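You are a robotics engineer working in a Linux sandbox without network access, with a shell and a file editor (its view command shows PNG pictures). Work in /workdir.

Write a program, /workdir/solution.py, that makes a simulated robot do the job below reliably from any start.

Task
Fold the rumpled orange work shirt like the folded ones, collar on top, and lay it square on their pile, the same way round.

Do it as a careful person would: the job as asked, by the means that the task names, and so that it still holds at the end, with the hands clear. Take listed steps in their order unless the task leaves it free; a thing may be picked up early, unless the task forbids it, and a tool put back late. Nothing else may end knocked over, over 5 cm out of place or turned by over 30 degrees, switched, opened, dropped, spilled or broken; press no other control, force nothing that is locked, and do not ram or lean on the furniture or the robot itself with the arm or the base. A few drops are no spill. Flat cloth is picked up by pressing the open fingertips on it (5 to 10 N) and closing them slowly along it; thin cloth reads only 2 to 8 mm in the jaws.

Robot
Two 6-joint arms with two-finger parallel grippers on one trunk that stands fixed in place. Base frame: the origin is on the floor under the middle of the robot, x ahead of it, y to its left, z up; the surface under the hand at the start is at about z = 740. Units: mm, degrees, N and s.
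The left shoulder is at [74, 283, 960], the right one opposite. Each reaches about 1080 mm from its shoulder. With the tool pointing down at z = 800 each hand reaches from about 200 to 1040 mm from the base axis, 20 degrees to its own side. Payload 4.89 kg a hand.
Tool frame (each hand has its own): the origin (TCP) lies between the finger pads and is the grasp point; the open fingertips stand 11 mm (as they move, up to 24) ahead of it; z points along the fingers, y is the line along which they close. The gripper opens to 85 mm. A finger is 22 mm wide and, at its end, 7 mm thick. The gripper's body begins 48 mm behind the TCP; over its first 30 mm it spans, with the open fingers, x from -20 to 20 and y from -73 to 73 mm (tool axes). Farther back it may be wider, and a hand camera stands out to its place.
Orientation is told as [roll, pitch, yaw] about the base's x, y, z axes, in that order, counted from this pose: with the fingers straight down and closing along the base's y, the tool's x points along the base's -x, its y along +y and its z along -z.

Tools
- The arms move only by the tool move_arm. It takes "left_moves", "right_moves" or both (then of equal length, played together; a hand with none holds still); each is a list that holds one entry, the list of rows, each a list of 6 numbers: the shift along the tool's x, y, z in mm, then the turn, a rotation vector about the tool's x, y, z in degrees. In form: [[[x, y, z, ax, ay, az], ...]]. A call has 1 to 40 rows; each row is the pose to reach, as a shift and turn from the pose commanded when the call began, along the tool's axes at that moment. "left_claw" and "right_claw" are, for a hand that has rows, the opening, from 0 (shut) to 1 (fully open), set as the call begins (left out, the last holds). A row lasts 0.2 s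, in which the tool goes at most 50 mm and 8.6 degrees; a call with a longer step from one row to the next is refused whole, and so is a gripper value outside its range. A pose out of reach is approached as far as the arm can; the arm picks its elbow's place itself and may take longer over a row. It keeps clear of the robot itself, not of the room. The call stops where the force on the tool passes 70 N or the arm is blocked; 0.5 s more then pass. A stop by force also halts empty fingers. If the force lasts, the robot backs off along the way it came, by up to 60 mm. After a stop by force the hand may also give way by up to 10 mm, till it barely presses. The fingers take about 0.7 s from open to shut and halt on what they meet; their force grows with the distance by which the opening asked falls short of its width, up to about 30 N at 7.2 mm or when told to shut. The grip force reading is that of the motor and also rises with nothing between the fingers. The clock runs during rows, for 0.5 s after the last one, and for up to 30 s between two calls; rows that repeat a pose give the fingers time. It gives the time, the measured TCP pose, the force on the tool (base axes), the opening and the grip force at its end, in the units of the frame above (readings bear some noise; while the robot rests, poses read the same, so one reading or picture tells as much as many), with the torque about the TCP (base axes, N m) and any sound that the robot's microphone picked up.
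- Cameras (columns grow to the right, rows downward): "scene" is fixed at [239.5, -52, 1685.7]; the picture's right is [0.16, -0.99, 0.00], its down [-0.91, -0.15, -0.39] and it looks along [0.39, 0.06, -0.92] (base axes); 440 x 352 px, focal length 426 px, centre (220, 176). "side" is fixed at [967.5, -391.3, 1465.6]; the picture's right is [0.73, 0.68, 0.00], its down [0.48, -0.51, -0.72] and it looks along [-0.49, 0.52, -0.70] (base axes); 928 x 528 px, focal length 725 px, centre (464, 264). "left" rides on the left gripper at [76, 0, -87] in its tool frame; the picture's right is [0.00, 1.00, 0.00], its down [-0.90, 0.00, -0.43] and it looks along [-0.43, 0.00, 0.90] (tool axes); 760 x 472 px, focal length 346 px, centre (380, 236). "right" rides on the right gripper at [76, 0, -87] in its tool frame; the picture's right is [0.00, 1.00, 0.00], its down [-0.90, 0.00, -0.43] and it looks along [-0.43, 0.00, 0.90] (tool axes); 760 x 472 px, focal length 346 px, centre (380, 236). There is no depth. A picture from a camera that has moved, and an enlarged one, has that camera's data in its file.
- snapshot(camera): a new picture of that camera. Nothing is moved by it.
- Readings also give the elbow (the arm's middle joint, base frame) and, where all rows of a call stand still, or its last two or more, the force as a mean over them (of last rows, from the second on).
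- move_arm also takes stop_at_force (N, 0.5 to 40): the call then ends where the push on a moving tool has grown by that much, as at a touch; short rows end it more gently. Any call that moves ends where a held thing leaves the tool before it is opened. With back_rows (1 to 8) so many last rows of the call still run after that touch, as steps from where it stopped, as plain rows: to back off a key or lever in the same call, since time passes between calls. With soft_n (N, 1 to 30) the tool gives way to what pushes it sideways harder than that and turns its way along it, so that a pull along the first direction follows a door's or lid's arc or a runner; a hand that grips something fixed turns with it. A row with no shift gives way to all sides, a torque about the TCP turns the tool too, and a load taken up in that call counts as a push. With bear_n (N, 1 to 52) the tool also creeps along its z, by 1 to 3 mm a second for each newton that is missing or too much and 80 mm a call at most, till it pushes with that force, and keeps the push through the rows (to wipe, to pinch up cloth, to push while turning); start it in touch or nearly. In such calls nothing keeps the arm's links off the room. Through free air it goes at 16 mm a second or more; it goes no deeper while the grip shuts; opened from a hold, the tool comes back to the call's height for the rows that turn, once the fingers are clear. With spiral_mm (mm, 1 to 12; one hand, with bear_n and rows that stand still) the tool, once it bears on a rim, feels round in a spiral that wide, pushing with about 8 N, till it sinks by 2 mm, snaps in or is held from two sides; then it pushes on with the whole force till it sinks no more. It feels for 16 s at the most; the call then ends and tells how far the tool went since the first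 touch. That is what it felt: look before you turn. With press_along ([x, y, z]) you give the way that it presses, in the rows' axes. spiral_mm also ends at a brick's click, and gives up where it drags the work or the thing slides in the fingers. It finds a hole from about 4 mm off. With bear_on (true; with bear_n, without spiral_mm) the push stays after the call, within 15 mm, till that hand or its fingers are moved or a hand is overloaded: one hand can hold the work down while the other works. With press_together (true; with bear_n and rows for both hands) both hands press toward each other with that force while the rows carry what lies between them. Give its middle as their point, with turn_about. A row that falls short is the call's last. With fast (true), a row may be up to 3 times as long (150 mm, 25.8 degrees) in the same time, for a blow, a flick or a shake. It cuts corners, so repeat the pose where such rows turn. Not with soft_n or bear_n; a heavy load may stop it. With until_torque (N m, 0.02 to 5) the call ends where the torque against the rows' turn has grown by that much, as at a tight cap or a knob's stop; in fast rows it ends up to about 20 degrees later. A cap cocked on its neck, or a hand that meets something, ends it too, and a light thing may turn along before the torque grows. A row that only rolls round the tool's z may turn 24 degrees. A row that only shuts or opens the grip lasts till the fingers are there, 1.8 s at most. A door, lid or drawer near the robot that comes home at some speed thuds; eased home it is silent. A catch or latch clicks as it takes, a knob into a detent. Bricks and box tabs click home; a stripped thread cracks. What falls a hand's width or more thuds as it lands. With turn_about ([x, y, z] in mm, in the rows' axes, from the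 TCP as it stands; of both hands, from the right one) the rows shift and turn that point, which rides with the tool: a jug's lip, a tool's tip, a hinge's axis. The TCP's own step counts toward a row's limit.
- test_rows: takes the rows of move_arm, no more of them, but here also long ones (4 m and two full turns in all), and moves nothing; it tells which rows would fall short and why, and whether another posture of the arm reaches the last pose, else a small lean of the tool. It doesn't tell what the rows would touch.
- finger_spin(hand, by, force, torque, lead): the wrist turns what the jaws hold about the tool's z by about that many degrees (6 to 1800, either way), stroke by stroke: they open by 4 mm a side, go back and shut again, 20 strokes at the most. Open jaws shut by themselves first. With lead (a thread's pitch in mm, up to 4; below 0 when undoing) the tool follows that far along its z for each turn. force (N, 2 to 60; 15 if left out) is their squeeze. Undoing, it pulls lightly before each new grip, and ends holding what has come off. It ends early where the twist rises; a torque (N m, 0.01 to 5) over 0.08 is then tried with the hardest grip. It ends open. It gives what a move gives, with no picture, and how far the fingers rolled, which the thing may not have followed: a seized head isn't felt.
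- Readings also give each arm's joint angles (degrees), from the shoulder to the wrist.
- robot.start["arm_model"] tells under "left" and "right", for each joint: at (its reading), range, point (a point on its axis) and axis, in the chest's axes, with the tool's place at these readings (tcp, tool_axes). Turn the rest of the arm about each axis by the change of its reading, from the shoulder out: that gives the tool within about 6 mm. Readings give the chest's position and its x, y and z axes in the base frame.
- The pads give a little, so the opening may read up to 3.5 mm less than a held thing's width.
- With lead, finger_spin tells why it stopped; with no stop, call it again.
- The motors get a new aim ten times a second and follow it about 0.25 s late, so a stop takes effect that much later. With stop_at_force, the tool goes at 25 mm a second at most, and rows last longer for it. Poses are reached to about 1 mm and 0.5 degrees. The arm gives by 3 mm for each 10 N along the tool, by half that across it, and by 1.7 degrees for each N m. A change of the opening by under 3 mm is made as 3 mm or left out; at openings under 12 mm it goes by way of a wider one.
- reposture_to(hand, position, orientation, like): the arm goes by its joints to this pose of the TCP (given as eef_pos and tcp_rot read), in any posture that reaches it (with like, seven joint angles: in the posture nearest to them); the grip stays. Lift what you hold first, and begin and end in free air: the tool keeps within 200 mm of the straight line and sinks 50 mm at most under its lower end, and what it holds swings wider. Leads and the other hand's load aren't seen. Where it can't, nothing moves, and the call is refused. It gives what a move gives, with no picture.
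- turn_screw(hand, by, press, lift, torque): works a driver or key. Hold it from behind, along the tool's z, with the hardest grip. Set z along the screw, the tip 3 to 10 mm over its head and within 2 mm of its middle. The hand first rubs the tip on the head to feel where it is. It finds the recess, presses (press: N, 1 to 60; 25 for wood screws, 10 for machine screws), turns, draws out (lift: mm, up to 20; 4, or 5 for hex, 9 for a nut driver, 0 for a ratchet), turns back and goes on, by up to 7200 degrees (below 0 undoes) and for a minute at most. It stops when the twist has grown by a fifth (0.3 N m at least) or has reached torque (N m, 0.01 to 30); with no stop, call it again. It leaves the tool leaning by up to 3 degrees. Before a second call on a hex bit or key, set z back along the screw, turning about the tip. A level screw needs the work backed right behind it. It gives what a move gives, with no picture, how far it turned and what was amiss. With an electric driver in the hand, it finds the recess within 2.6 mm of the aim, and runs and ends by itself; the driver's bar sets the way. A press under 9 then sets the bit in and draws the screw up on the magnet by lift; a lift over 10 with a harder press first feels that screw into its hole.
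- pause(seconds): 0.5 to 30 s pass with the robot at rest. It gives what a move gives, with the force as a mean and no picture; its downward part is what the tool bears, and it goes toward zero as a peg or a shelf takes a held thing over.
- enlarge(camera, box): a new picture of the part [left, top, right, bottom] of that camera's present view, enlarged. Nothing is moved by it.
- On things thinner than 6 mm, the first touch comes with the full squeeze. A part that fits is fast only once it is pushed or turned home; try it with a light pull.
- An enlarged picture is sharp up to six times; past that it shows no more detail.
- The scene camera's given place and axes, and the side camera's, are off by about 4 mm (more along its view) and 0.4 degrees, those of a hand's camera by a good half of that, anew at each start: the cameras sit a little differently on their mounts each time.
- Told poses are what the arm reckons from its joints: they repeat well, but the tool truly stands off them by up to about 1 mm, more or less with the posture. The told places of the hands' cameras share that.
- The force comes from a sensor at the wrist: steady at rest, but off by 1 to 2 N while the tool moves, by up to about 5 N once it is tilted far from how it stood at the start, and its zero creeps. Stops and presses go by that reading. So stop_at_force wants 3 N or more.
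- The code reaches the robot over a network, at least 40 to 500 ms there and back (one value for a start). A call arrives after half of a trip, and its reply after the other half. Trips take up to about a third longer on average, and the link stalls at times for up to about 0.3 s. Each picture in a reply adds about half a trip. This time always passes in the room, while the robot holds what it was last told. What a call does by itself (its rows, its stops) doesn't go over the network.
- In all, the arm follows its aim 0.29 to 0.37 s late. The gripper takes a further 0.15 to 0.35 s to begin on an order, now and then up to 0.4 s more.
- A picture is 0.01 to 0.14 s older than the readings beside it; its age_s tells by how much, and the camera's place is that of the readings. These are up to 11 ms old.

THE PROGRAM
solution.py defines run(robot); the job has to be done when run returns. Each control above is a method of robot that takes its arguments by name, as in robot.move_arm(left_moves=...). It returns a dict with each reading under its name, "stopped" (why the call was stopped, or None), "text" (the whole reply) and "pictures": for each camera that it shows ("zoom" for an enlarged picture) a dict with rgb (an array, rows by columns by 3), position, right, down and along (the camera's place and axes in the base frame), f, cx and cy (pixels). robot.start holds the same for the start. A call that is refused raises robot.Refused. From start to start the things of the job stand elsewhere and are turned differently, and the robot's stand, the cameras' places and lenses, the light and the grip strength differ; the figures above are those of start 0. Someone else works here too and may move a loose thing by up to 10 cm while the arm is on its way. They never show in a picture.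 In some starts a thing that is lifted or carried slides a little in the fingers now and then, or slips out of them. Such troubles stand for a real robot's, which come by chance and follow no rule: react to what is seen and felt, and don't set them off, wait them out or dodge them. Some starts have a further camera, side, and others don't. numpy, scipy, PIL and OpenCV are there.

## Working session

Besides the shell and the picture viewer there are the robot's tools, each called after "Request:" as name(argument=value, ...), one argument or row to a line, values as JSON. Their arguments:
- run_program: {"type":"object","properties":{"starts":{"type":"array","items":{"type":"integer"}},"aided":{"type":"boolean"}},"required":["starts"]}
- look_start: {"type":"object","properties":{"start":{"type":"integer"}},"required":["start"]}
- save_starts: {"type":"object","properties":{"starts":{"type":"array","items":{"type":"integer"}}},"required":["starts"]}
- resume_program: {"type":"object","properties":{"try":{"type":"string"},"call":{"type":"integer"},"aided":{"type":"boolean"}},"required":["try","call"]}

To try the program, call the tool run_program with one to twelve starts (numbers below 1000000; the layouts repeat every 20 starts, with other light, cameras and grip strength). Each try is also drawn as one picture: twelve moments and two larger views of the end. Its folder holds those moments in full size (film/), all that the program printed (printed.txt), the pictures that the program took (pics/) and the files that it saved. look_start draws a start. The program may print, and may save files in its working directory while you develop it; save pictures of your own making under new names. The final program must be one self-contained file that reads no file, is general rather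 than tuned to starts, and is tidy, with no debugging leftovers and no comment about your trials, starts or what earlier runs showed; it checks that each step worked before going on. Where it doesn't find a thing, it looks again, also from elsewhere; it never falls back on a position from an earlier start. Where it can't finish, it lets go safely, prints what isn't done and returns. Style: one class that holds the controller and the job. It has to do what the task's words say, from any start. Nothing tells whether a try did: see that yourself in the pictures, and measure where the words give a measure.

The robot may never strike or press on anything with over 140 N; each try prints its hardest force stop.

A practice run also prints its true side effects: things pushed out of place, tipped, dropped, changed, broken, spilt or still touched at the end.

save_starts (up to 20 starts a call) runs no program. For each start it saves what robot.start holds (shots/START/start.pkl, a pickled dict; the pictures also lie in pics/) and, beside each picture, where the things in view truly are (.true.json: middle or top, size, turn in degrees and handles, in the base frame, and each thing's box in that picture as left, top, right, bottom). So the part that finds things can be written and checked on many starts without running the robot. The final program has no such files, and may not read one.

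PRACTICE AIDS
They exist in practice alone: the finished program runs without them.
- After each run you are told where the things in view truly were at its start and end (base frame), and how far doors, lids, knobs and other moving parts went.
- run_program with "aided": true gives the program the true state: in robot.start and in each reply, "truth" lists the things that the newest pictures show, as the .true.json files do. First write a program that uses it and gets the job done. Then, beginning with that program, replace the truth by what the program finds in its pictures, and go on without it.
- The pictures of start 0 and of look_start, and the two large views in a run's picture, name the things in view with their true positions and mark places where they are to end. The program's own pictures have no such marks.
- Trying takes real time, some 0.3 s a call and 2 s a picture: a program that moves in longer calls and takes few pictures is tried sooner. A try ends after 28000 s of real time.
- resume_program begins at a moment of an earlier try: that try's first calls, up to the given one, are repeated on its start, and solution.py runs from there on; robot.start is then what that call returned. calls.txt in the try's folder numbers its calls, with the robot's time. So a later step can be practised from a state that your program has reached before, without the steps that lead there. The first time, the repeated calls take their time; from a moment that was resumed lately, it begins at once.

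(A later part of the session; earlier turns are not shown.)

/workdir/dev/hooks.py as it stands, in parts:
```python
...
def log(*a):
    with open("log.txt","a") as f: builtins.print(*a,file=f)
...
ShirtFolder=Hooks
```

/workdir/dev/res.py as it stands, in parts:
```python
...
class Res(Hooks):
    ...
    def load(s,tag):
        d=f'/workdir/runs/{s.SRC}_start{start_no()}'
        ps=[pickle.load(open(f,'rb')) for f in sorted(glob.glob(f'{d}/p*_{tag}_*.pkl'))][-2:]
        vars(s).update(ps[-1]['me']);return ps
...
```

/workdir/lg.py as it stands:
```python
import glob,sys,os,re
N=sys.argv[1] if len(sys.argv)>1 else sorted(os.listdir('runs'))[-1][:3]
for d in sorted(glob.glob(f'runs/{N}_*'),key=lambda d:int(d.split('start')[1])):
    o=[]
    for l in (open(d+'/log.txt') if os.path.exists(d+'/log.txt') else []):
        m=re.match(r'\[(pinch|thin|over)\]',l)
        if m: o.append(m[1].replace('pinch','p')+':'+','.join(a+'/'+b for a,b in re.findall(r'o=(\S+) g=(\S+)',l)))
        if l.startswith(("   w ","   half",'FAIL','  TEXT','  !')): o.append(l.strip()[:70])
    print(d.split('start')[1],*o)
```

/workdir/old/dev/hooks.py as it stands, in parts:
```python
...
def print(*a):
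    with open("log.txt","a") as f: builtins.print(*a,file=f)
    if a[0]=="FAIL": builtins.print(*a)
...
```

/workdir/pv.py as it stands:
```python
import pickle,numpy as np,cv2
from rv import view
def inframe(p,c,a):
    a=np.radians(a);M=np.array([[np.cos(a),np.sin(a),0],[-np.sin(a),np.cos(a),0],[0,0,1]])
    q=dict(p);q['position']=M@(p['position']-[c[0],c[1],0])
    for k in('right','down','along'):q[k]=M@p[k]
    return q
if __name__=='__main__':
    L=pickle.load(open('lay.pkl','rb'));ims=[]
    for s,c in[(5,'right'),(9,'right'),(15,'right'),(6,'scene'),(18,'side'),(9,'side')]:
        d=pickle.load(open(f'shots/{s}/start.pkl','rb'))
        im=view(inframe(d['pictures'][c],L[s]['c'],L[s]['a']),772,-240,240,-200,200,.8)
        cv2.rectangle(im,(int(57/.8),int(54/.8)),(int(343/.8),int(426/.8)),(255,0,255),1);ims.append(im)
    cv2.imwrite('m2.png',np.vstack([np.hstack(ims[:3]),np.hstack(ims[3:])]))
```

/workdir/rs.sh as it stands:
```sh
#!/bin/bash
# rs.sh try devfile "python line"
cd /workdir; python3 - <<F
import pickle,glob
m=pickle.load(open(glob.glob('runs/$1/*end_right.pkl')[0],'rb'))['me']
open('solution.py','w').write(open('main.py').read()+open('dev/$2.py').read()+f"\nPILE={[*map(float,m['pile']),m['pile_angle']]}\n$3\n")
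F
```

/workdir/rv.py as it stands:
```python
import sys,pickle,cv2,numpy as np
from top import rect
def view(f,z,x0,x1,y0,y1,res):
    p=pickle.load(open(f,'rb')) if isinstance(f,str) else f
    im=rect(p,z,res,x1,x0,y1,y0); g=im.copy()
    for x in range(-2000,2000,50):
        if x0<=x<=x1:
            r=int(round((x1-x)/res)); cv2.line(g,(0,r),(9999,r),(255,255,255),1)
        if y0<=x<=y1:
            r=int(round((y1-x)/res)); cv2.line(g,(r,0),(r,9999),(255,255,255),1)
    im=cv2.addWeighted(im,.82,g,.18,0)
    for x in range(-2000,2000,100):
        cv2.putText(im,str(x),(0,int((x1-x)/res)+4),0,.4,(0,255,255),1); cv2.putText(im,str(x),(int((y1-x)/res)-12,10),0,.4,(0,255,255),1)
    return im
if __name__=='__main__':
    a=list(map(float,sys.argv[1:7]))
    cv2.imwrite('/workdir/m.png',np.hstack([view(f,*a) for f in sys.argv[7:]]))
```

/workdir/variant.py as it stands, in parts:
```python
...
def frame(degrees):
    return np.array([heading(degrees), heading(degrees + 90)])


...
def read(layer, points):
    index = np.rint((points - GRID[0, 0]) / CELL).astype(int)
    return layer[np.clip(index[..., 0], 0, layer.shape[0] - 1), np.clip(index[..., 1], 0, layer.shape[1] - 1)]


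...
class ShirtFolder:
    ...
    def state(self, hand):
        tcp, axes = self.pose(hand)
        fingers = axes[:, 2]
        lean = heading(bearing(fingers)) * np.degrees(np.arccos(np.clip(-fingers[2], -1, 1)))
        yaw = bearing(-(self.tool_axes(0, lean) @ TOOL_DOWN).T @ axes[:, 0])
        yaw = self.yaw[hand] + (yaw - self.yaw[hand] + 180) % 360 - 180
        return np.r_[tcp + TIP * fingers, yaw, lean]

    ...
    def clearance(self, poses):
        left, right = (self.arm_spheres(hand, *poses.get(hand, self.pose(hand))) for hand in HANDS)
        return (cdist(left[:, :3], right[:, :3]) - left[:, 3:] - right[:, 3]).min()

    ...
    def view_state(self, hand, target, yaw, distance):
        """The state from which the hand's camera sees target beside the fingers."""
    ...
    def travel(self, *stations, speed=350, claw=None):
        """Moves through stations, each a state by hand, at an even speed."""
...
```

Request:
run_program(
  starts=[7000,7001,7002,7003,7005,7007,7009,7010,7011,7014,7017,7019],
  aided=true,
)

```text
start 7000: the program ran to its end; ended at 139 s after 67 calls; force stops 0; side effects: none; picture: runs/048_start7000/film.png
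truly, at the start (base frame, mm): orange work shirt middle [629.0, 27.0, 759.0], its own corners (two of the hem, then the upper outer ends) [[885.0, 308.0, 742.0], [886.0, -183.0, 742.0], [582.0, -128.0, 741.0], [421.0, 181.0, 741.0]], the middle of its top edge [500.0, -132.0, 747.0], 52% lying open; folded work shirt middle [710.0, -471.0, 769.0], turned -97.0 degrees; folded work shirt middle [715.0, -471.0, 749.0], turned -99.0 degrees
truly, at the end (base frame, mm): orange work shirt middle [696.0, -469.0, 795.0], its own corners (two of the hem, then the upper outer ends) [[819.0, -369.0, 781.0], [800.0, -596.0, 802.0], [793.0, -516.0, 791.0], [798.0, -499.0, 799.0]], the middle of its top edge [879.0, -477.0, 781.0], 29% lying open
The shirt lies folded on the pile.

start 7001: the program ran to its end; ended at 124 s after 60 calls; force stops 0; side effects: none; picture: runs/048_start7001/film.png
truly, at the start (base frame, mm): orange work shirt middle [612.0, 82.0, 759.0], its own corners (two of the hem, then the upper outer ends) [[912.0, 316.0, 742.0], [831.0, -168.0, 742.0], [540.0, -63.0, 741.0], [433.0, 269.0, 741.0]], the middle of its top edge [459.0, -54.0, 747.0], 52% lying open; folded work shirt middle [700.0, -436.0, 769.0], turned -92.0 degrees; folded work shirt middle [705.0, -435.0, 749.0], turned -94.0 degrees
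truly, at the end (base frame, mm): orange work shirt middle [687.0, -433.0, 794.0], its own corners (two of the hem, then the upper outer ends) [[818.0, -338.0, 786.0], [802.0, -533.0, 792.0], [786.0, -457.0, 783.0], [797.0, -437.0, 796.0]], the middle of its top edge [865.0, -440.0, 781.0], 28% lying open
The shirt lies folded on the pile.

start 7002: the program ran to its end; ended at 127 s after 61 calls; force stops 0; side effects: none; picture: runs/048_start7002/film.png
truly, at the start (base frame, mm): orange work shirt middle [598.0, 104.0, 759.0], its own corners (two of the hem, then the upper outer ends) [[903.0, 332.0, 742.0], [812.0, -150.0, 742.0], [524.0, -40.0, 741.0], [423.0, 294.0, 741.0]], the middle of its top edge [442.0, -29.0, 747.0], 52% lying open; folded work shirt middle [750.0, -348.0, 769.0], turned -104.0 degrees; folded work shirt middle [753.0, -340.0, 749.0], turned -107.0 degrees
truly, at the end (base frame, mm): orange work shirt middle [729.0, -352.0, 795.0], its own corners (two of the hem, then the upper outer ends) [[852.0, -316.0, 786.0], [818.0, -467.0, 790.0], [829.0, -381.0, 787.0], [825.0, -407.0, 791.0]], the middle of its top edge [902.0, -395.0, 781.0], 28% lying open
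The shirt lies folded on the pile.

start 7003: the program ran to its end; ended at 115 s after 59 calls; force stops 0; side effects: none; picture: runs/048_start7003/film.png
truly, at the start (base frame, mm): orange work shirt middle [665.0, 62.0, 759.0], its own corners (two of the hem, then the upper outer ends) [[965.0, 296.0, 742.0], [884.0, -188.0, 742.0], [593.0, -83.0, 741.0], [486.0, 249.0, 741.0]], the middle of its top edge [512.0, -74.0, 747.0], 52% lying open; folded work shirt middle [774.0, -449.0, 769.0], turned -98.0 degrees; folded work shirt middle [778.0, -448.0, 749.0], turned -101.0 degrees
truly, at the end (base frame, mm): orange work shirt middle [753.0, -451.0, 796.0], its own corners (two of the hem, then the upper outer ends) [[875.0, -368.0, 789.0], [863.0, -554.0, 794.0], [845.0, -472.0, 788.0], [862.0, -473.0, 793.0]], the middle of its top edge [938.0, -475.0, 781.0], 27% lying open
The shirt lies folded on the pile.

start 7005: the program ran to its end; ended at 117 s after 59 calls; force stops 0; side effects: none; picture: runs/048_start7005/film.png
truly, at the start (base frame, mm): orange work shirt middle [525.0, 53.0, 759.0], its own corners (two of the hem, then the upper outer ends) [[815.0, 299.0, 742.0], [754.0, -188.0, 742.0], [459.0, -95.0, 741.0], [338.0, 232.0, 741.0]], the middle of its top edge [377.0, -90.0, 747.0], 52% lying open; folded work shirt middle [491.0, -420.0, 769.0], turned -97.0 degrees; folded work shirt middle [496.0, -421.0, 749.0], turned -99.0 degrees
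truly, at the end (base frame, mm): orange work shirt middle [474.0, -417.0, 792.0], its own corners (two of the hem, then the upper outer ends) [[609.0, -355.0, 792.0], [572.0, -514.0, 789.0], [575.0, -428.0, 789.0], [591.0, -437.0, 791.0]], the middle of its top edge [660.0, -452.0, 781.0], 30% lying open
The shirt lies folded on the pile.

start 7007: the program ran to its end; ended at 125 s after 61 calls; force stops 0; side effects: none; picture: runs/048_start7007/film.png
truly, at the start (base frame, mm): orange work shirt middle [607.0, -21.0, 759.0], its own corners (two of the hem, then the upper outer ends) [[895.0, 227.0, 742.0], [837.0, -260.0, 742.0], [542.0, -169.0, 741.0], [419.0, 157.0, 741.0]], the middle of its top edge [460.0, -164.0, 747.0], 52% lying open; folded work shirt middle [702.0, -536.0, 769.0], turned -78.0 degrees; folded work shirt middle [704.0, -526.0, 749.0], turned -81.0 degrees
truly, at the end (base frame, mm): orange work shirt middle [691.0, -539.0, 795.0], its own corners (two of the hem, then the upper outer ends) [[775.0, -403.0, 795.0], [815.0, -586.0, 795.0], [794.0, -557.0, 793.0], [802.0, -519.0, 789.0]], the middle of its top edge [872.0, -504.0, 781.0], 29% lying open
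The shirt lies folded on the pile.

start 7009: the program ran to its end; ended at 132 s after 59 calls; force stops 0; side effects: none; picture: runs/048_start7009/film.png
truly, at the start (base frame, mm): orange work shirt middle [469.0, 8.0, 759.0], its own corners (two of the hem, then the upper outer ends) [[781.0, 226.0, 742.0], [674.0, -253.0, 742.0], [389.0, -133.0, 741.0], [300.0, 204.0, 741.0]], the middle of its top edge [308.0, -119.0, 747.0], 52% lying open; folded work shirt middle [417.0, -513.0, 769.0], turned -92.0 degrees; folded work shirt middle [423.0, -512.0, 749.0], turned -94.0 degrees
truly, at the end (base frame, mm): orange work shirt middle [394.0, -519.0, 793.0], its own corners (two of the hem, then the upper outer ends) [[501.0, -433.0, 789.0], [468.0, -612.0, 798.0], [490.0, -499.0, 780.0], [502.0, -531.0, 786.0]], the middle of its top edge [595.0, -527.0, 781.0], 29% lying open; folded work shirt middle [417.0, -513.0, 769.0], turned -92.0 degrees; folded work shirt middle [423.0, -512.0, 749.0], turned -94.0 degrees
Not done: the shirt lies on the pile, but its chest is not smooth and square

start 7010: the program ran to its end; ended at 107 s after 57 calls; force stops 0; side effects: none; picture: runs/048_start7010/film.png
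truly, at the start (base frame, mm): orange work shirt middle [636.0, -46.0, 759.0], its own corners (two of the hem, then the upper outer ends) [[938.0, 186.0, 742.0], [853.0, -297.0, 742.0], [564.0, -190.0, 741.0], [458.0, 142.0, 741.0]], the middle of its top edge [482.0, -180.0, 747.0], 52% lying open; folded work shirt middle [751.0, -522.0, 769.0], turned -85.0 degrees; folded work shirt middle [754.0, -513.0, 749.0], turned -88.0 degrees
truly, at the end (base frame, mm): orange work shirt middle [733.0, -520.0, 794.0], its own corners (two of the hem, then the upper outer ends) [[834.0, -398.0, 788.0], [862.0, -602.0, 785.0], [843.0, -539.0, 782.0], [848.0, -524.0, 790.0]], the middle of its top edge [920.0, -498.0, 781.0], 29% lying open
The shirt lies folded on the pile.

start 7011: the program ran to its end; ended at 120 s after 61 calls; force stops 0; side effects: none; picture: runs/048_start7011/film.png
truly, at the start (base frame, mm): orange work shirt middle [621.0, 242.0, 759.0], its own corners (two of the hem, then the upper outer ends) [[916.0, 482.0, 742.0], [845.0, -3.0, 742.0], [553.0, 95.0, 741.0], [438.0, 424.0, 741.0]], the middle of its top edge [471.0, 102.0, 747.0], 52% lying open; folded work shirt middle [673.0, -249.0, 769.0], turned -84.0 degrees; folded work shirt middle [676.0, -240.0, 749.0], turned -87.0 degrees
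truly, at the end (base frame, mm): orange work shirt middle [661.0, -257.0, 791.0], its own corners (two of the hem, then the upper outer ends) [[790.0, -176.0, 787.0], [802.0, -325.0, 787.0], [760.0, -246.0, 785.0], [761.0, -290.0, 791.0]], the middle of its top edge [834.0, -252.0, 791.0], 27% lying open
The shirt lies folded on the pile.

start 7014: the program ran to its end; ended at 149 s after 61 calls; force stops 0; side effects: none; picture: runs/048_start7014/film.png
truly, at the start (base frame, mm): orange work shirt middle [545.0, 156.0, 759.0], its own corners (two of the hem, then the upper outer ends) [[838.0, 399.0, 742.0], [771.0, -87.0, 742.0], [478.0, 9.0, 741.0], [360.0, 337.0, 741.0]], the middle of its top edge [396.0, 16.0, 747.0], 52% lying open; folded work shirt middle [575.0, -339.0, 769.0], turned -84.0 degrees; folded work shirt middle [578.0, -329.0, 749.0], turned -86.0 degrees
truly, at the end (base frame, mm): orange work shirt middle [565.0, -339.0, 791.0], its own corners (two of the hem, then the upper outer ends) [[675.0, -215.0, 794.0], [698.0, -408.0, 793.0], [667.0, -358.0, 786.0], [677.0, -324.0, 786.0]], the middle of its top edge [747.0, -333.0, 781.0], 28% lying open
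The shirt lies folded on the pile.

start 7017: the program ran to its end; ended at 124 s after 59 calls; force stops 0; side effects: none; picture: runs/048_start7017/film.png
truly, at the start (base frame, mm): orange work shirt middle [641.0, 93.0, 759.0], its own corners (two of the hem, then the upper outer ends) [[880.0, 388.0, 742.0], [910.0, -101.0, 742.0], [604.0, -65.0, 741.0], [424.0, 234.0, 741.0]], the middle of its top edge [522.0, -74.0, 747.0], 52% lying open; folded work shirt middle [723.0, -419.0, 769.0], turned -83.0 degrees; folded work shirt middle [726.0, -408.0, 749.0], turned -86.0 degrees
truly, at the end (base frame, mm): orange work shirt middle [712.0, -422.0, 794.0], its own corners (two of the hem, then the upper outer ends) [[831.0, -330.0, 781.0], [857.0, -485.0, 787.0], [807.0, -412.0, 786.0], [823.0, -430.0, 792.0]], the middle of its top edge [893.0, -406.0, 781.0], 28% lying open
The shirt lies folded on the pile.

start 7019: the program ran to its end; ended at 125 s after 59 calls; force stops 0; side effects: none; picture: runs/048_start7019/film.png
truly, at the start (base frame, mm): orange work shirt middle [671.0, -3.0, 759.0], its own corners (two of the hem, then the upper outer ends) [[960.0, 244.0, 742.0], [901.0, -243.0, 742.0], [606.0, -152.0, 741.0], [483.0, 175.0, 741.0]], the middle of its top edge [524.0, -146.0, 747.0], 52% lying open; folded work shirt middle [693.0, -502.0, 769.0], turned -101.0 degrees; folded work shirt middle [697.0, -498.0, 749.0], turned -103.0 degrees
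truly, at the end (base frame, mm): orange work shirt middle [675.0, -500.0, 794.0], its own corners (two of the hem, then the upper outer ends) [[806.0, -434.0, 786.0], [778.0, -614.0, 795.0], [759.0, -518.0, 785.0], [781.0, -531.0, 789.0]], the middle of its top edge [851.0, -530.0, 781.0], 28% lying open
The shirt lies folded on the pile.
```

```bash
cd /workdir && cat > tt.py <<'E'
# true end figures from aided hook runs
import numpy as np,glob,sys,pickle,re,os,main as S
L=pickle.load(open('lay.pkl','rb'))
R=[]
for r in sys.argv[1:] or [sorted(os.listdir('runs'))[-1][:3]]:
  for d in sorted(glob.glob(f'runs/{r}_*')):
    n=int(d.split('start')[1]);fs=sorted(glob.glob(d+'/*_end_right.pkl'))
    if not fs: continue
    t=pickle.load(open(fs[-1],'rb'))['truth'][0]
    P=[x for x in pickle.load(open(sorted(glob.glob(d+'/*_pile_right.pkl'))[-1],'rb'))['truth'] if x['name'].startswith('folded')][0]
    f=lambda v:((np.array(v)[...,:2]-P['centre'][:2])@S.frame(P['yaw']+90).T)
    c=f(t['corners']);o=f(t['own_corners']);ln=np.hypot(*map(float,re.findall(r'lean \[(.*)\]',open(d+'/log.txt').read())[-1].split()))
    row=[ln,*f(t['centre']),*f(t['neck']),c[:,0].min(),c[:,0].max(),c[:,1].max(),c[:,1].min(),*o[0],*o[1],t['top_z']];R.append(row)
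    print('%6d lean %2.0f mid %3.0f %3.0f neck %3.0f %3.0f along %4.0f %3.0f sides %3.0f %4.0f hem %3.0f %3.0f  %3.0f %4.0f z %.0f'%(n,*row))
print(np.mean(R,0).round());print(np.std(R,0).round())
E
python3 tt.py; rm m.png; python3 ms.py; python3 lg.py | sed 's/p:.*half [0-9]* w/w/'; python3 all.py - end 4 400
```

```text
7000 len 679 w  268  268  270  270  274 collar  14 | L  127  128  135  145  143 R  144  143  145  143  145 | max 146 145 far 189
7001 len 647 w  262  262  267  256  260 collar  -8 | L  136  143  150  155  153 R  132  129  131  129  130 | max 156 132 far 184
7002 len 660 w  248  258  258  259  264 collar  10 | L  132  131  132  133  130 R  135  144  151  155  157 | max 134 158 far 172
7003 len 665 w  260  261  269  262  268 collar   6 | L  129  125  128  129  127 R  140  143  147  146  147 | max 130 148 far 179
7005 len 663 w  253  252  254  263  267 collar  -2 | L  136  137  146  154  152 R  133  136  142  144  146 | max 154 146 far 183
7007 len 660 w  257  261  261  265  269 collar   0 | L  107  116  139  144  143 R  134  139  137  143  144 | max 145 145 far 187
7009 len 654 w  263  257  265  259  263 collar   2 | L   -1   26  nan  nan  nan R  139  -14  nan  nan  nan | max 26 143 far -18
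7010 len 668 w  257  259  263  269  271 collar   2 | L  138  140  145  149  148 R  131  135  140  142  141 | max 150 142 far 182
7011 len 667 w  258  250  254  256  264 collar   2 | L  131  128  130  130  131 R  132  144  152  159  165 | max 134 166 far 182
7014 len 654 w  249  256  258  256  262 collar  -8 | L  129  140  144  147  145 R  130  132  134  137  137 | max 147 139 far 189
7017 len 679 w  255  251  253  261  268 collar   2 | L  134  132  135  135  133 R  128  136  137  143  145 | max 137 146 far 183
7019 len 660 w  270  261  264  270  275 collar  -4 | L  135  135  142  152  152 R  140  139  139  141  137 | max 155 143 far 178
7000 w 268 p:6.9/17,6.9/17 over:6.3/16,6.3/16 ! pull 4.2 4.3 lean [ 35. -63.]
7001 w 265 p:5.0/32,6.3/25 over:5.0/31,5.9/24 ! pull 3.7 6.7 lean [ 31. -55.]
7002 w 256 p:6.0/29,6.0/31 over:5.5/27,5.5/29 ! pull 6.2 8.0 lean [ 23. -58.]
7003 w 265 p:6.8/12,6.0/29 over:6.4/11,6.0/28 ! pull 2.6 3.3 lean [ 32. -64.]
7005 w 258 p:6.8/17,8.4/14 over:6.5/15,6.8/10 ! pull 2.2 2.8 lean [  9. -27.]
7007 w 264 p:5.1/26,5.5/27 over:4.7/24,5.1/25 ! pull 6.0 6.2 lean [ 32. -64.]
7009 w 260 p:6.3/12,7.6/17 over:5.9/12,6.3/14 ! pull 2.2 4.1 lean [  8. -39.]
7010 w 267 p:6.9/19,6.9/14 over:5.3/16,5.3/22 ! pull 4.3 4.5 lean [ 35. -63.]
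7011 w 251 p:4.8/37,6.1/24 over:4.4/37,6.1/24 ! pull 3.4 6.1 lean [ 14. -21.]
7014 w 258 p:4.4/41,6.0/32 over:4.4/41,6.0/31 ! pull 3.6 5.3 lean [ 11. -21.]
7017 w 257 p:6.4/13,6.7/18 over:4.8/28,6.7/17 ! pull 6.2 6.8 lean [ 32. -53.]
7019 w 267 p:8.1/19,6.8/18 over:6.4/15,6.4/17 ! pull 4.6 5.4 lean [ 30. -65.]Traceback (most recent call last):
  File "/workdir/tt.py", line 10, in <module>
    P=[x for x in pickle.load(open(sorted(glob.glob(d+'/*_pile_right.pkl'))[-1],'rb'))['truth'] if x['name'].startswith('folded')][0]
      ~~~~~~~~~~~~~~~~~~~~~~~~~~~~~~~~~~~~~~~~~~~~~~~~~~~~~~~~~~~~~~~~~~~~~~~~~~~~~~~~~~~~~~~~~~~~~~~~~~~~~~~~~~~~~~~~~~~~~~~~~~~~^^^
IndexError: list index out of range
```

View /workdir/m.png

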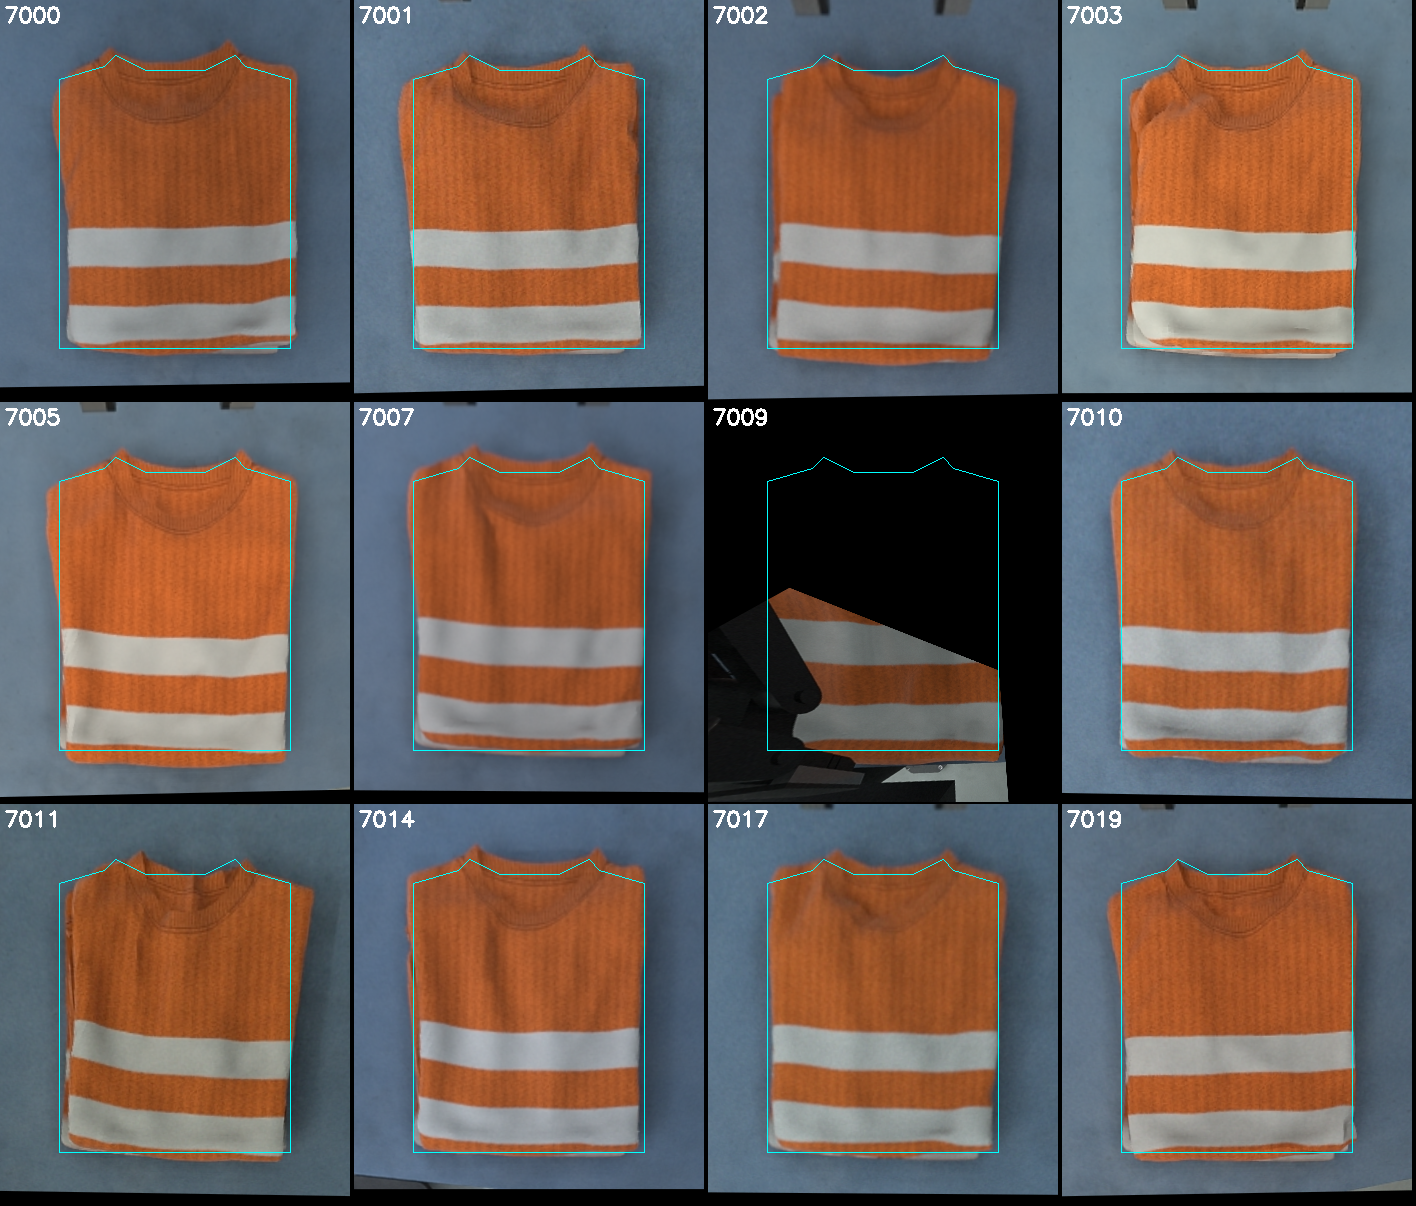

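```bash
cd /workdir && tail -8 runs/048_start7009/calls.txt | cut -c1-400; python3 - <<'E'
import pickle,glob,numpy as np
np.set_printoptions(suppress=True,precision=0)
p=pickle.load(open(glob.glob('runs/048_start7009/*end_right.pkl')[0],'rb'));print(p['states'],p['me']);print(p['truth'])
p=pickle.load(open(glob.glob('runs/048_start7000/*pile_right.pkl')[0],'rb'));print(p['truth'])
E
ls runs/048_start7009/film
```

```text
52 117.7 s snapshot
53 119.6 s move_arm
54 121.8 s move_arm
55 125.8 s move_arm
56 127.7 s move_arm
57 129.5 s move_arm
58 130.8 s move_arm
59 131.2 s snapshot
{'left': array([ 252., -432.,  886.,  -94.,  -28.,  -18.]), 'right': array([ 249., -573.,  896.,   92.,  -34.,   16.])} {'yaw': {'left': np.float64(-45.0), 'right': np.float64(-1.0)}, 'pile': array([ 408., -518.]), 'pile_angle': -1.0, 'pile_side': np.float64(-372.3371518330781), 'table_edge': np.float64(182.0), 'held': {'left': np.float64(54.99029176843348), 'right': np.float64(-51.8836422652523)}, 'spread_x': np.float64(590.0), 'collar_y': -165, 'shirt_place': array([655, 135]), 'allowance': np.float64(0.0), 'n': 13, 'tag': 'end', 'pull0': np.float64(2.2)}
[{'name': 'orange work shirt', 'centre': [394.0, -519.0, 793.0], 'corners': [[575.0, -658.0, 792.0], [586.0, -394.0, 794.0], [236.0, -389.0, 812.0], [226.0, -637.0, 793.0]], 'top_z': 819.0, 'own_corners': [[501.0, -433.0, 789.0], [468.0, -612.0, 798.0], [490.0, -499.0, 780.0], [502.0, -531.0, 786.0]], 'lies_open': 0.29, 'neck': [595.0, -527.0, 781.0]}, {'name': 'folded work shirt', 'centre': [417.0, -513.0, 769.0], 'size': [286.0, 372.0, 20.0], 'yaw': -92.0, 'tilt': 0, 'foot_top_z': [760.0, 779.0]}, {'name': 'folded work shirt', 'centre': [423.0, -512.0, 749.0], 'size': [286.0, 372.0, 20.0], 'yaw': -94.0, 'tilt': 0, 'foot_top_z': [736.0, 762.0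]}]
[{'name': 'orange work shirt', 'centre': [698.0, 117.0, 746.0], 'corners': [[629.0, -195.0, 747.0], [894.0, -147.0, 751.0], [748.0, 480.0, 758.0], [494.0, 442.0, 749.0]], 'top_z': 769.0, 'own_corners': [[722.0, 427.0, 742.0], [531.0, 416.0, 741.0], [797.0, -32.0, 741.0], [659.0, -79.0, 745.0]], 'lies_open': 0.53, 'neck': [776.0, -177.0, 742.0]}]
00_0s.png
01_11s.png
02_23s.png
03_28s.png
04_42s.png
05_52s.png
06_66s.png
07_84s.png
08_97s.png
09_102s.png
10_117s.png
11_132s.png
```

View /workdir/runs/048_start7009/film.png

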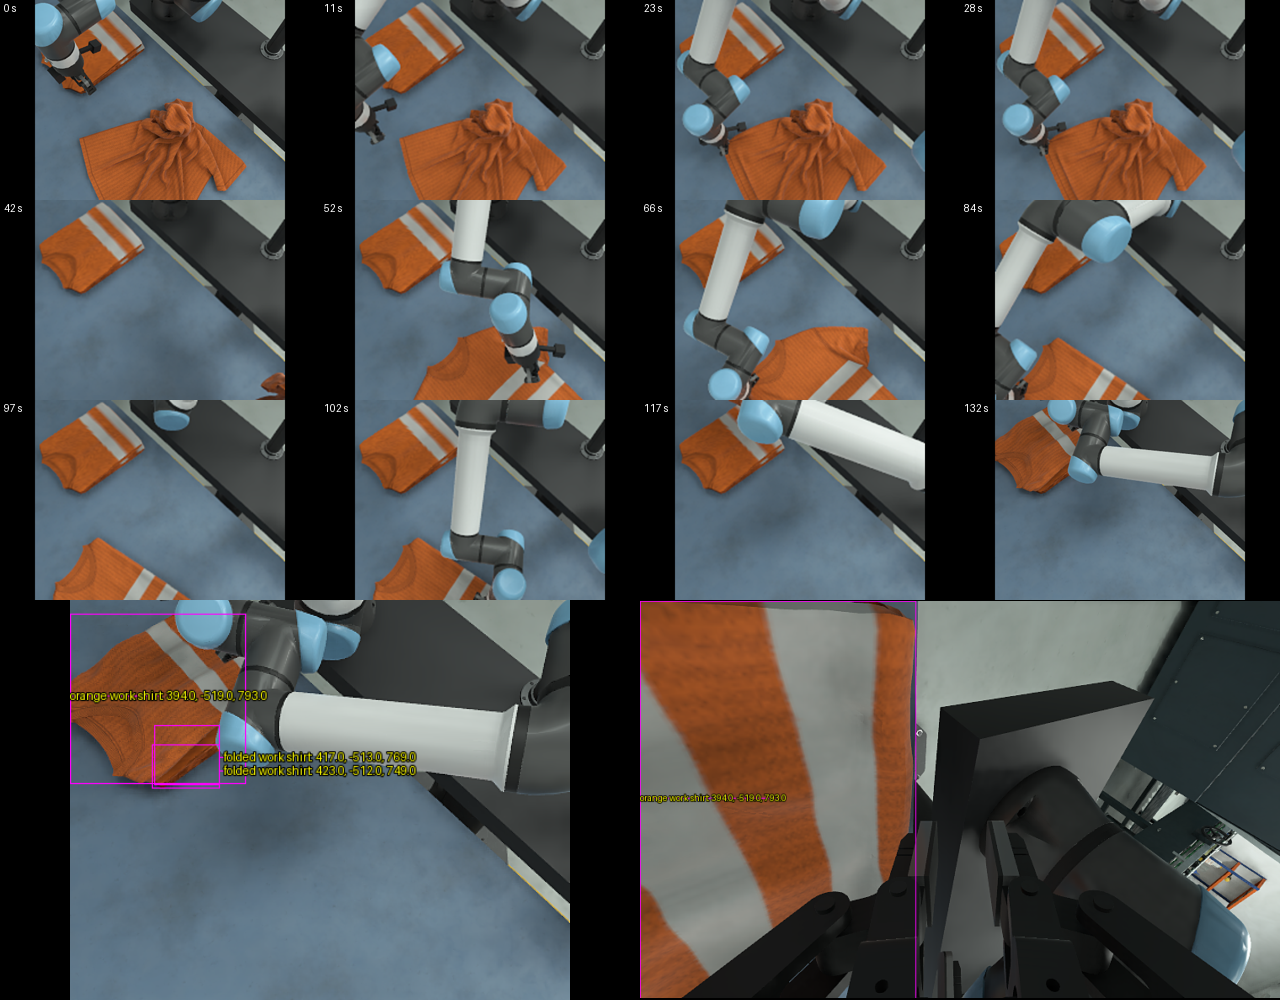

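```bash
cd /workdir && cat > dev/r3.py <<'E'

def run(robot):
    s=ShirtFolder(robot);s.pile,s.pile_angle=np.array(PILE[:2]),PILE[2]
    print(robot.start['text'][:1500]);print('clear',s.clearance({}))
    om=robot.move_arm
    class R:
        def move_arm(_,**k):
            print('TEST',robot.test_rows(**{a:b for a,b in k.items() if 'moves' in a})['text'][:900]);return om(**k)
    s.robot=R()
    s.travel({"left": [480, 50, 1000, -70, 0, 0], "right": s.state("right") + [100, -20, 150, -30, 0, 0]},
                    {"left": [520, 250, 1000, -45, 0, 0],
                     "right": s.view_state("right", s.pile, s.pile_angle, 560)})
    print(s.reading['text'][:1500]);print('clear',s.clearance({}))
E
./rs.sh 048_start7009 r3 ""
```

```text
(no output)
```

Request:
resume_program(
  try="048_start7009",
  call=57,
)

```text
start 7009: the program ran to its end; ended at 132 s after 2 calls; force stops 0; side effects: none; picture: runs/049_start7009/film.png
truly, at the start (base frame, mm): orange work shirt middle [469.0, 8.0, 759.0], its own corners (two of the hem, then the upper outer ends) [[781.0, 226.0, 742.0], [674.0, -253.0, 742.0], [389.0, -133.0, 741.0], [300.0, 204.0, 741.0]], the middle of its top edge [308.0, -119.0, 747.0], 52% lying open; folded work shirt middle [417.0, -513.0, 769.0], turned -92.0 degrees; folded work shirt middle [423.0, -512.0, 749.0], turned -94.0 degrees
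truly, at the end (base frame, mm): orange work shirt middle [394.0, -519.0, 793.0], its own corners (two of the hem, then the upper outer ends) [[501.0, -433.0, 789.0], [468.0, -612.0, 798.0], [490.0, -499.0, 780.0], [502.0, -531.0, 786.0]], the middle of its top edge [595.0, -527.0, 781.0], 29% lying open; folded work shirt middle [417.0, -513.0, 769.0], turned -92.0 degrees; folded work shirt middle [423.0, -512.0, 749.0], turned -94.0 degrees
time_s: 129.5
left_eef_pos: [249.1, -454.8, 898.6]
left_tcp_rot: [-28.7, -20.7, -90.3]
left_wrist_force: [-0.7, -1.6, 0.1]
left_ft_torque: [0.17, -0.08, -0.05]
left_opening: 21.1
left_finger_force: 0.0
left_joint angles: [60.1, 58.8, 0.0, 43.8, 104.5, 55.2, -35.0]
left_elbow: [234.8, 101.0, 1179.9]
right_eef_pos: [250.6, -576.5, 897.7]
right_tcp_rot: [33.4, -18.4, 90.1]
right_wrist_force: [-0.6, 0.5, -0.5]
right_ft_torque: [-0.03, -0.01, -0.04]
right_opening: 21.1
right_finger_force: 0.1
right_joint angles: [-54.2, -3.4, 0.0, 131.0, 93.5, 107.1, -144.6]
right_elbow: [51.0, -395.0, 1384.0]
left joints allow a turn about the tool's z of: [10.0, -20.0]
right joints allow a turn about the tool's z of: [320.0, -30.0]
chest position: [-0.2, -0.0, 960.1]
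chest axes: [[1.0, 0.0, 0.0], [0.0, 1.0, 0.0], [0.0, 0.0, 1.0]]
clear 43.98113911206745
TEST left hand would fall short: row 1, 2 (row 1: the arm would meet the other arm; short by 30.0 mm and 2.0 degrees; another posture of the arm reaches the last pose)
time_s: 131.3
left_eef_pos: [263.3, -425.7, 905.5]
left_tcp_rot: [-27.7, -19.0, -89.6]
left_wrist_force: [-0.7, -1.4, 0.0]
left_ft_torque: [0.13, -0.08, -0.03]
left_opening: 21.1
left_finger_force: 0.0
left_joint angles: [58.7, 54.6, 0.0, 49.9, 105.1, 56.9, -35.5]
left_elbow: [234.0, 120.1, 1206.0]
left hand out of reach, approached as far as the arm can: row 1 (row 1: the arm would meet the other arm; short by 30.0 mm and 2.0 degrees)
right_eef_pos: [262.0, -579.7, 913.9]
right_tcp_rot: [34.6, -16.6, 87.1]
right_wrist_force: [-1.2, 0.1, -0.5]
right_ft_torque: [0.0, -0.09, -0.08]
right_opening: 21.1
right_finger_force: 0.1
right_joint angles: [-53.0, -3.3, 0.0, 127.8, 90.0, 106.5, -140.1]
right_elbow: [51.1, -395.9, 1384.0]
left joints allow a turn about the tool's z of: [0.0, -30.0]
right joints allow a turn about the tool's z of: [310.0, -30.0]
chest position: [-0.1, -0.1, 960.1]
chest axes: [[1.0, 0.0, 0.0], [0.0, 1.0, 0.0002], [0.0, -0.0002, 1.0]]
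clear 46.26137490612257
```

```bash
cd /workdir && grep -n "fell short\|ahead = max" main.py; cat dry.py; python3 - <<'E'
s=open('tt.py').read()
s=s.replace("R=[]\n","R=[]\nT={0:(710,-471,-97),1:(700,-436,-92),2:(750,-348,-104),3:(774,-449,-98),4:(737,-434,-83),5:(491,-420,-97),6:(628,-426,-88),7:(702,-536,-78),8:(656,-427,-75),9:(417,-514,-92),10:(751,-522,-85),11:(673,-249,-84),12:(629,-480,-74),13:(650,-423,-92),14:(575,-339,-84),15:(622,-498,-85),16:(645,-483,-99),17:(723,-419,-83),18:(565,-294,-80),19:(693,-502,-101)}\n",1) if 'T={' not in s else s
import re
s=re.sub(r"    P=\[x.*\n","    P=dict(centre=T[n%20][:2],yaw=T[n%20][2])\n",s)
open('tt.py','w').write(s)
E
python3 tt.py 048
```

```text
# kinematic dry run with a fake robot: python3 dry.py layouts [scenario]
import pickle,json,numpy as np,sys,os,traceback
from scipy.spatial.transform import Rotation as Rot
import variant as S
src=open('/workdir/old/dev/hooks.py').read();G=dict(np=np,SIDE=S.SIDE,ARM_BASE=S.ARM_BASE);exec(src[src.index('SG='):src.index('class Hooks')],G)
R0=np.diag([-1.,1,-1]);L=pickle.load(open('/workdir/lay.pkl','rb'));XE=list(G['XE'].values());W={}
class Fake:
    class Refused(Exception): pass
    def __init__(s,n,slip=None):
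        s.start=pickle.load(open(f'/workdir/shots/{n}/start.pkl','rb'));s.n=n;s.slip=slip
        s.hem=[np.array(t['own_corners'])[:2,:2] for c in s.start['pictures'] for t in json.load(open(f'/workdir/shots/{n}/pics/000_{c}.true.json'))['things'] if t['name'][0]=='o'][0]
        s.r=dict(s.start,stopped=None);s.cnt={}
    def move_arm(s,**a):
        s.r=dict(s.r,stopped=None);P={};n=len(a.get('left_moves',a.get('right_moves'))[0])
        st=[f for f in traceback.extract_stack() if f.filename.endswith('variant.py') and f.name not in('work','run','send','play','carry','travel','rest')]
        tag='>'.join(f.name for f in st);s.cnt[tag]=s.cnt.get(tag,0)+1
        for h in S.HANDS:
            M=np.array(a.get(h+'_moves',[[[0]*6]*n])[0],float);d=np.diff(np.r_[[[0]*6],M],axis=0);k=3 if a.get('fast') else 1
            Q=Rot.from_rotvec(np.r_[[[0]*3],M[:,3:]],degrees=True)
            if np.linalg.norm(d[:,:3],axis=1).max()>50*k or np.degrees((Q[:-1].inv()*Q[1:]).magnitude()).max()>8.6*k: print('REFUSED',s.n,tag,h)
            R=Rot.from_euler('xyz',s.r[h+'_tcp_rot'],degrees=True).as_matrix()@R0
            P[h]=[(s.r[h+'_eef_pos']+R@M[i,:3],R@Q[i+1].as_matrix()) for i in range(n)]
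            if s.slip and s.slip[:2]==(tag,s.cnt[tag]): P[h]=P[h][:max(1,int(n*s.slip[2]))];s.r['stopped']='slip'
            s.r[h+'_eef_pos']=P[h][-1][0];s.r[h+'_tcp_rot']=Rot.from_matrix(P[h][-1][1]@R0).as_euler('xyz',degrees=True)
            if h+'_claw' in a: s.r[h+'_opening']=max(5,85*a[h+'_claw']);s.r[h+'_finger_force']=30
        if a.get('fast'):
            w=W.setdefault(tag+':%d'%st[-1].lineno,{})
            for i,(p,q) in enumerate(zip(P['left'],P['right'])):
                G['Q6'].update(left=0,right=0);c=G['clear'](p,q)
                for k,v in dict(clear=c[:3],D=-max(c[3:5]),q5=c[5],low=c[6],own=c[7],q6=-int(max(G['Q6'].values()))).items(): w[k]=min(w.get(k,(v,s.n,i)),(v,s.n,i))
        return s.r
class X(S.ShirtFolder):
    script=[]
    def photo(s,*a): pass
    merge=follow_pile=inspect=photo
    def plan(s,*a): return dict(orange=np.ones(1))
    def clearance(s,p):
        c=super().clearance(p) if os.environ.get("C") else 100
        if c<20: print("  own clearance",s.robot.n,round(c))
        return c
    def find_table_edge(s,p): s.table_edge=XE[s.robot.n]-8
    def match_folded(s,*a): return 1,L[s.robot.n]['c'],L[s.robot.n]['a']
    now=None
    def find_chest(s,p):
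        s.now=s.todo.pop(0) if s.todo else 'strip' if s.now=='flat' else 'flat'
        if s.now=='strip': return s.find_half_fold(p)[0]-[0,130]
    def find_side_fold(s,p):
        if s.now=='flat': x=s.spread_x+150;s.half=305;return np.array([[x,s.collar_y+680],[x,s.collar_y+90]])
    def find_hem(s,p):
        s.half=220;x,y=s.spread_x,s.collar_y;A=np.array
        if s.now is None: return True
        if s.now=='hem': l,r=s.robot.hem;return dict(left=l,right=r),S.bearing(l-r)-90,False
        if s.now=='down': return dict(left=A([x+235,y+90]),right=A([x-235,y+90])),-90,False
        if s.now=='up': return dict(right=A([x+235,y+90]),left=A([x-235,y+90])),-90,True
        if s.now=='again': return dict(left=A([x+235,y+695]),right=A([x-235,min(y+695,560)])),90,True
    def beside_pile(s,p): return np.ones(10000)
    def find_loose_grips(s,p,both_hands):
        half,turn,s.half=s.now;c=np.array([s.spread_x,s.collar_y+200])
        if half in S.HANDS: return {half:(c+[turn,200*(half=='left')],-45)}
        return {h:(c+S.SIDE[h]*half*S.heading(turn+90),turn) for h in S.HANDS}
    def find_corner(s,p,c,f,side): return c,f+(12 if s.now=='hem' else 0)*side
    def find_half_fold(s,p): return s.shirt_place+[12,8],S.STRIP_ANGLE+1,255
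    def tauten(s,*a): return s.half
S.print=lambda *a:None
for n in eval(sys.argv[1]):
    x=X(Fake(n,eval(sys.argv[3]) if len(sys.argv)>3 else None));x.todo=eval(sys.argv[2]) if len(sys.argv)>2 else ['hem'];r=x.work()
    if r: print(n,r)
lim=dict(clear=(45,),D=-808,q5=25,low=55,own=30,q6=-171)
for k,w in W.items():
    b={q:v for q,v in w.items() if v[0]<lim[q]}
    if b: print(k,b)
  7000 lean 72 mid -14   0 neck 168  15 along -174 154 sides 152 -136 hem  96 115  105 -113 z 820
  7001 lean 63 mid -13   3 neck 165   2 along -175 162 sides 153 -131 hem 115 102  105  -93 z 821
  7002 lean 62 mid -19  -9 neck 159  -9 along -183 161 sides 124 -160 hem  91  56   95  -99 z 823
  7003 lean 72 mid -21  -5 neck 166  -3 along -174 151 sides 112 -144 hem  89  94  103  -92 z 827
  7005 lean 28 mid -17   1 neck 172 -11 along -185 151 sides 154 -151 hem 109  79   92  -83 z 824
  7007 lean 72 mid -11  -1 neck 173  -4 along -167 162 sides 138 -146 hem  99 115  100  -72 z 821
  7009 lean 40 mid -23  -6 neck 178  -7 along -187 165 sides 126 -138 hem  81  84   54  -96 z 819
  7010 lean 72 mid -18   4 neck 170   9 along -175 158 sides 145 -136 hem  93 116  104  -89 z 824
  7011 lean 25 mid -13  -7 neck 160 -20 along -185 150 sides 125 -162 hem 124  60  120  -89 z 820
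  7014 lean 24 mid -10   1 neck 172 -12 along -175 160 sides 144 -136 hem 112 113  115  -81 z 819
  7017 lean 62 mid -11  -2 neck 170  -8 along -172 167 sides 128 -147 hem 118  75  125  -82 z 820
  7019 lean 72 mid -18  -1 neck 160   3 along -180 143 sides 152 -141 hem  98  88  105  -94 z 821
[  55.  -16.   -2.  168.   -4. -178.  157.  138. -144.  102.   91.  102.
  -90.  822.]
[19.  4.  4.  6.  9.  6.  7. 14.  9. 13. 20. 17. 10.  2.]
```

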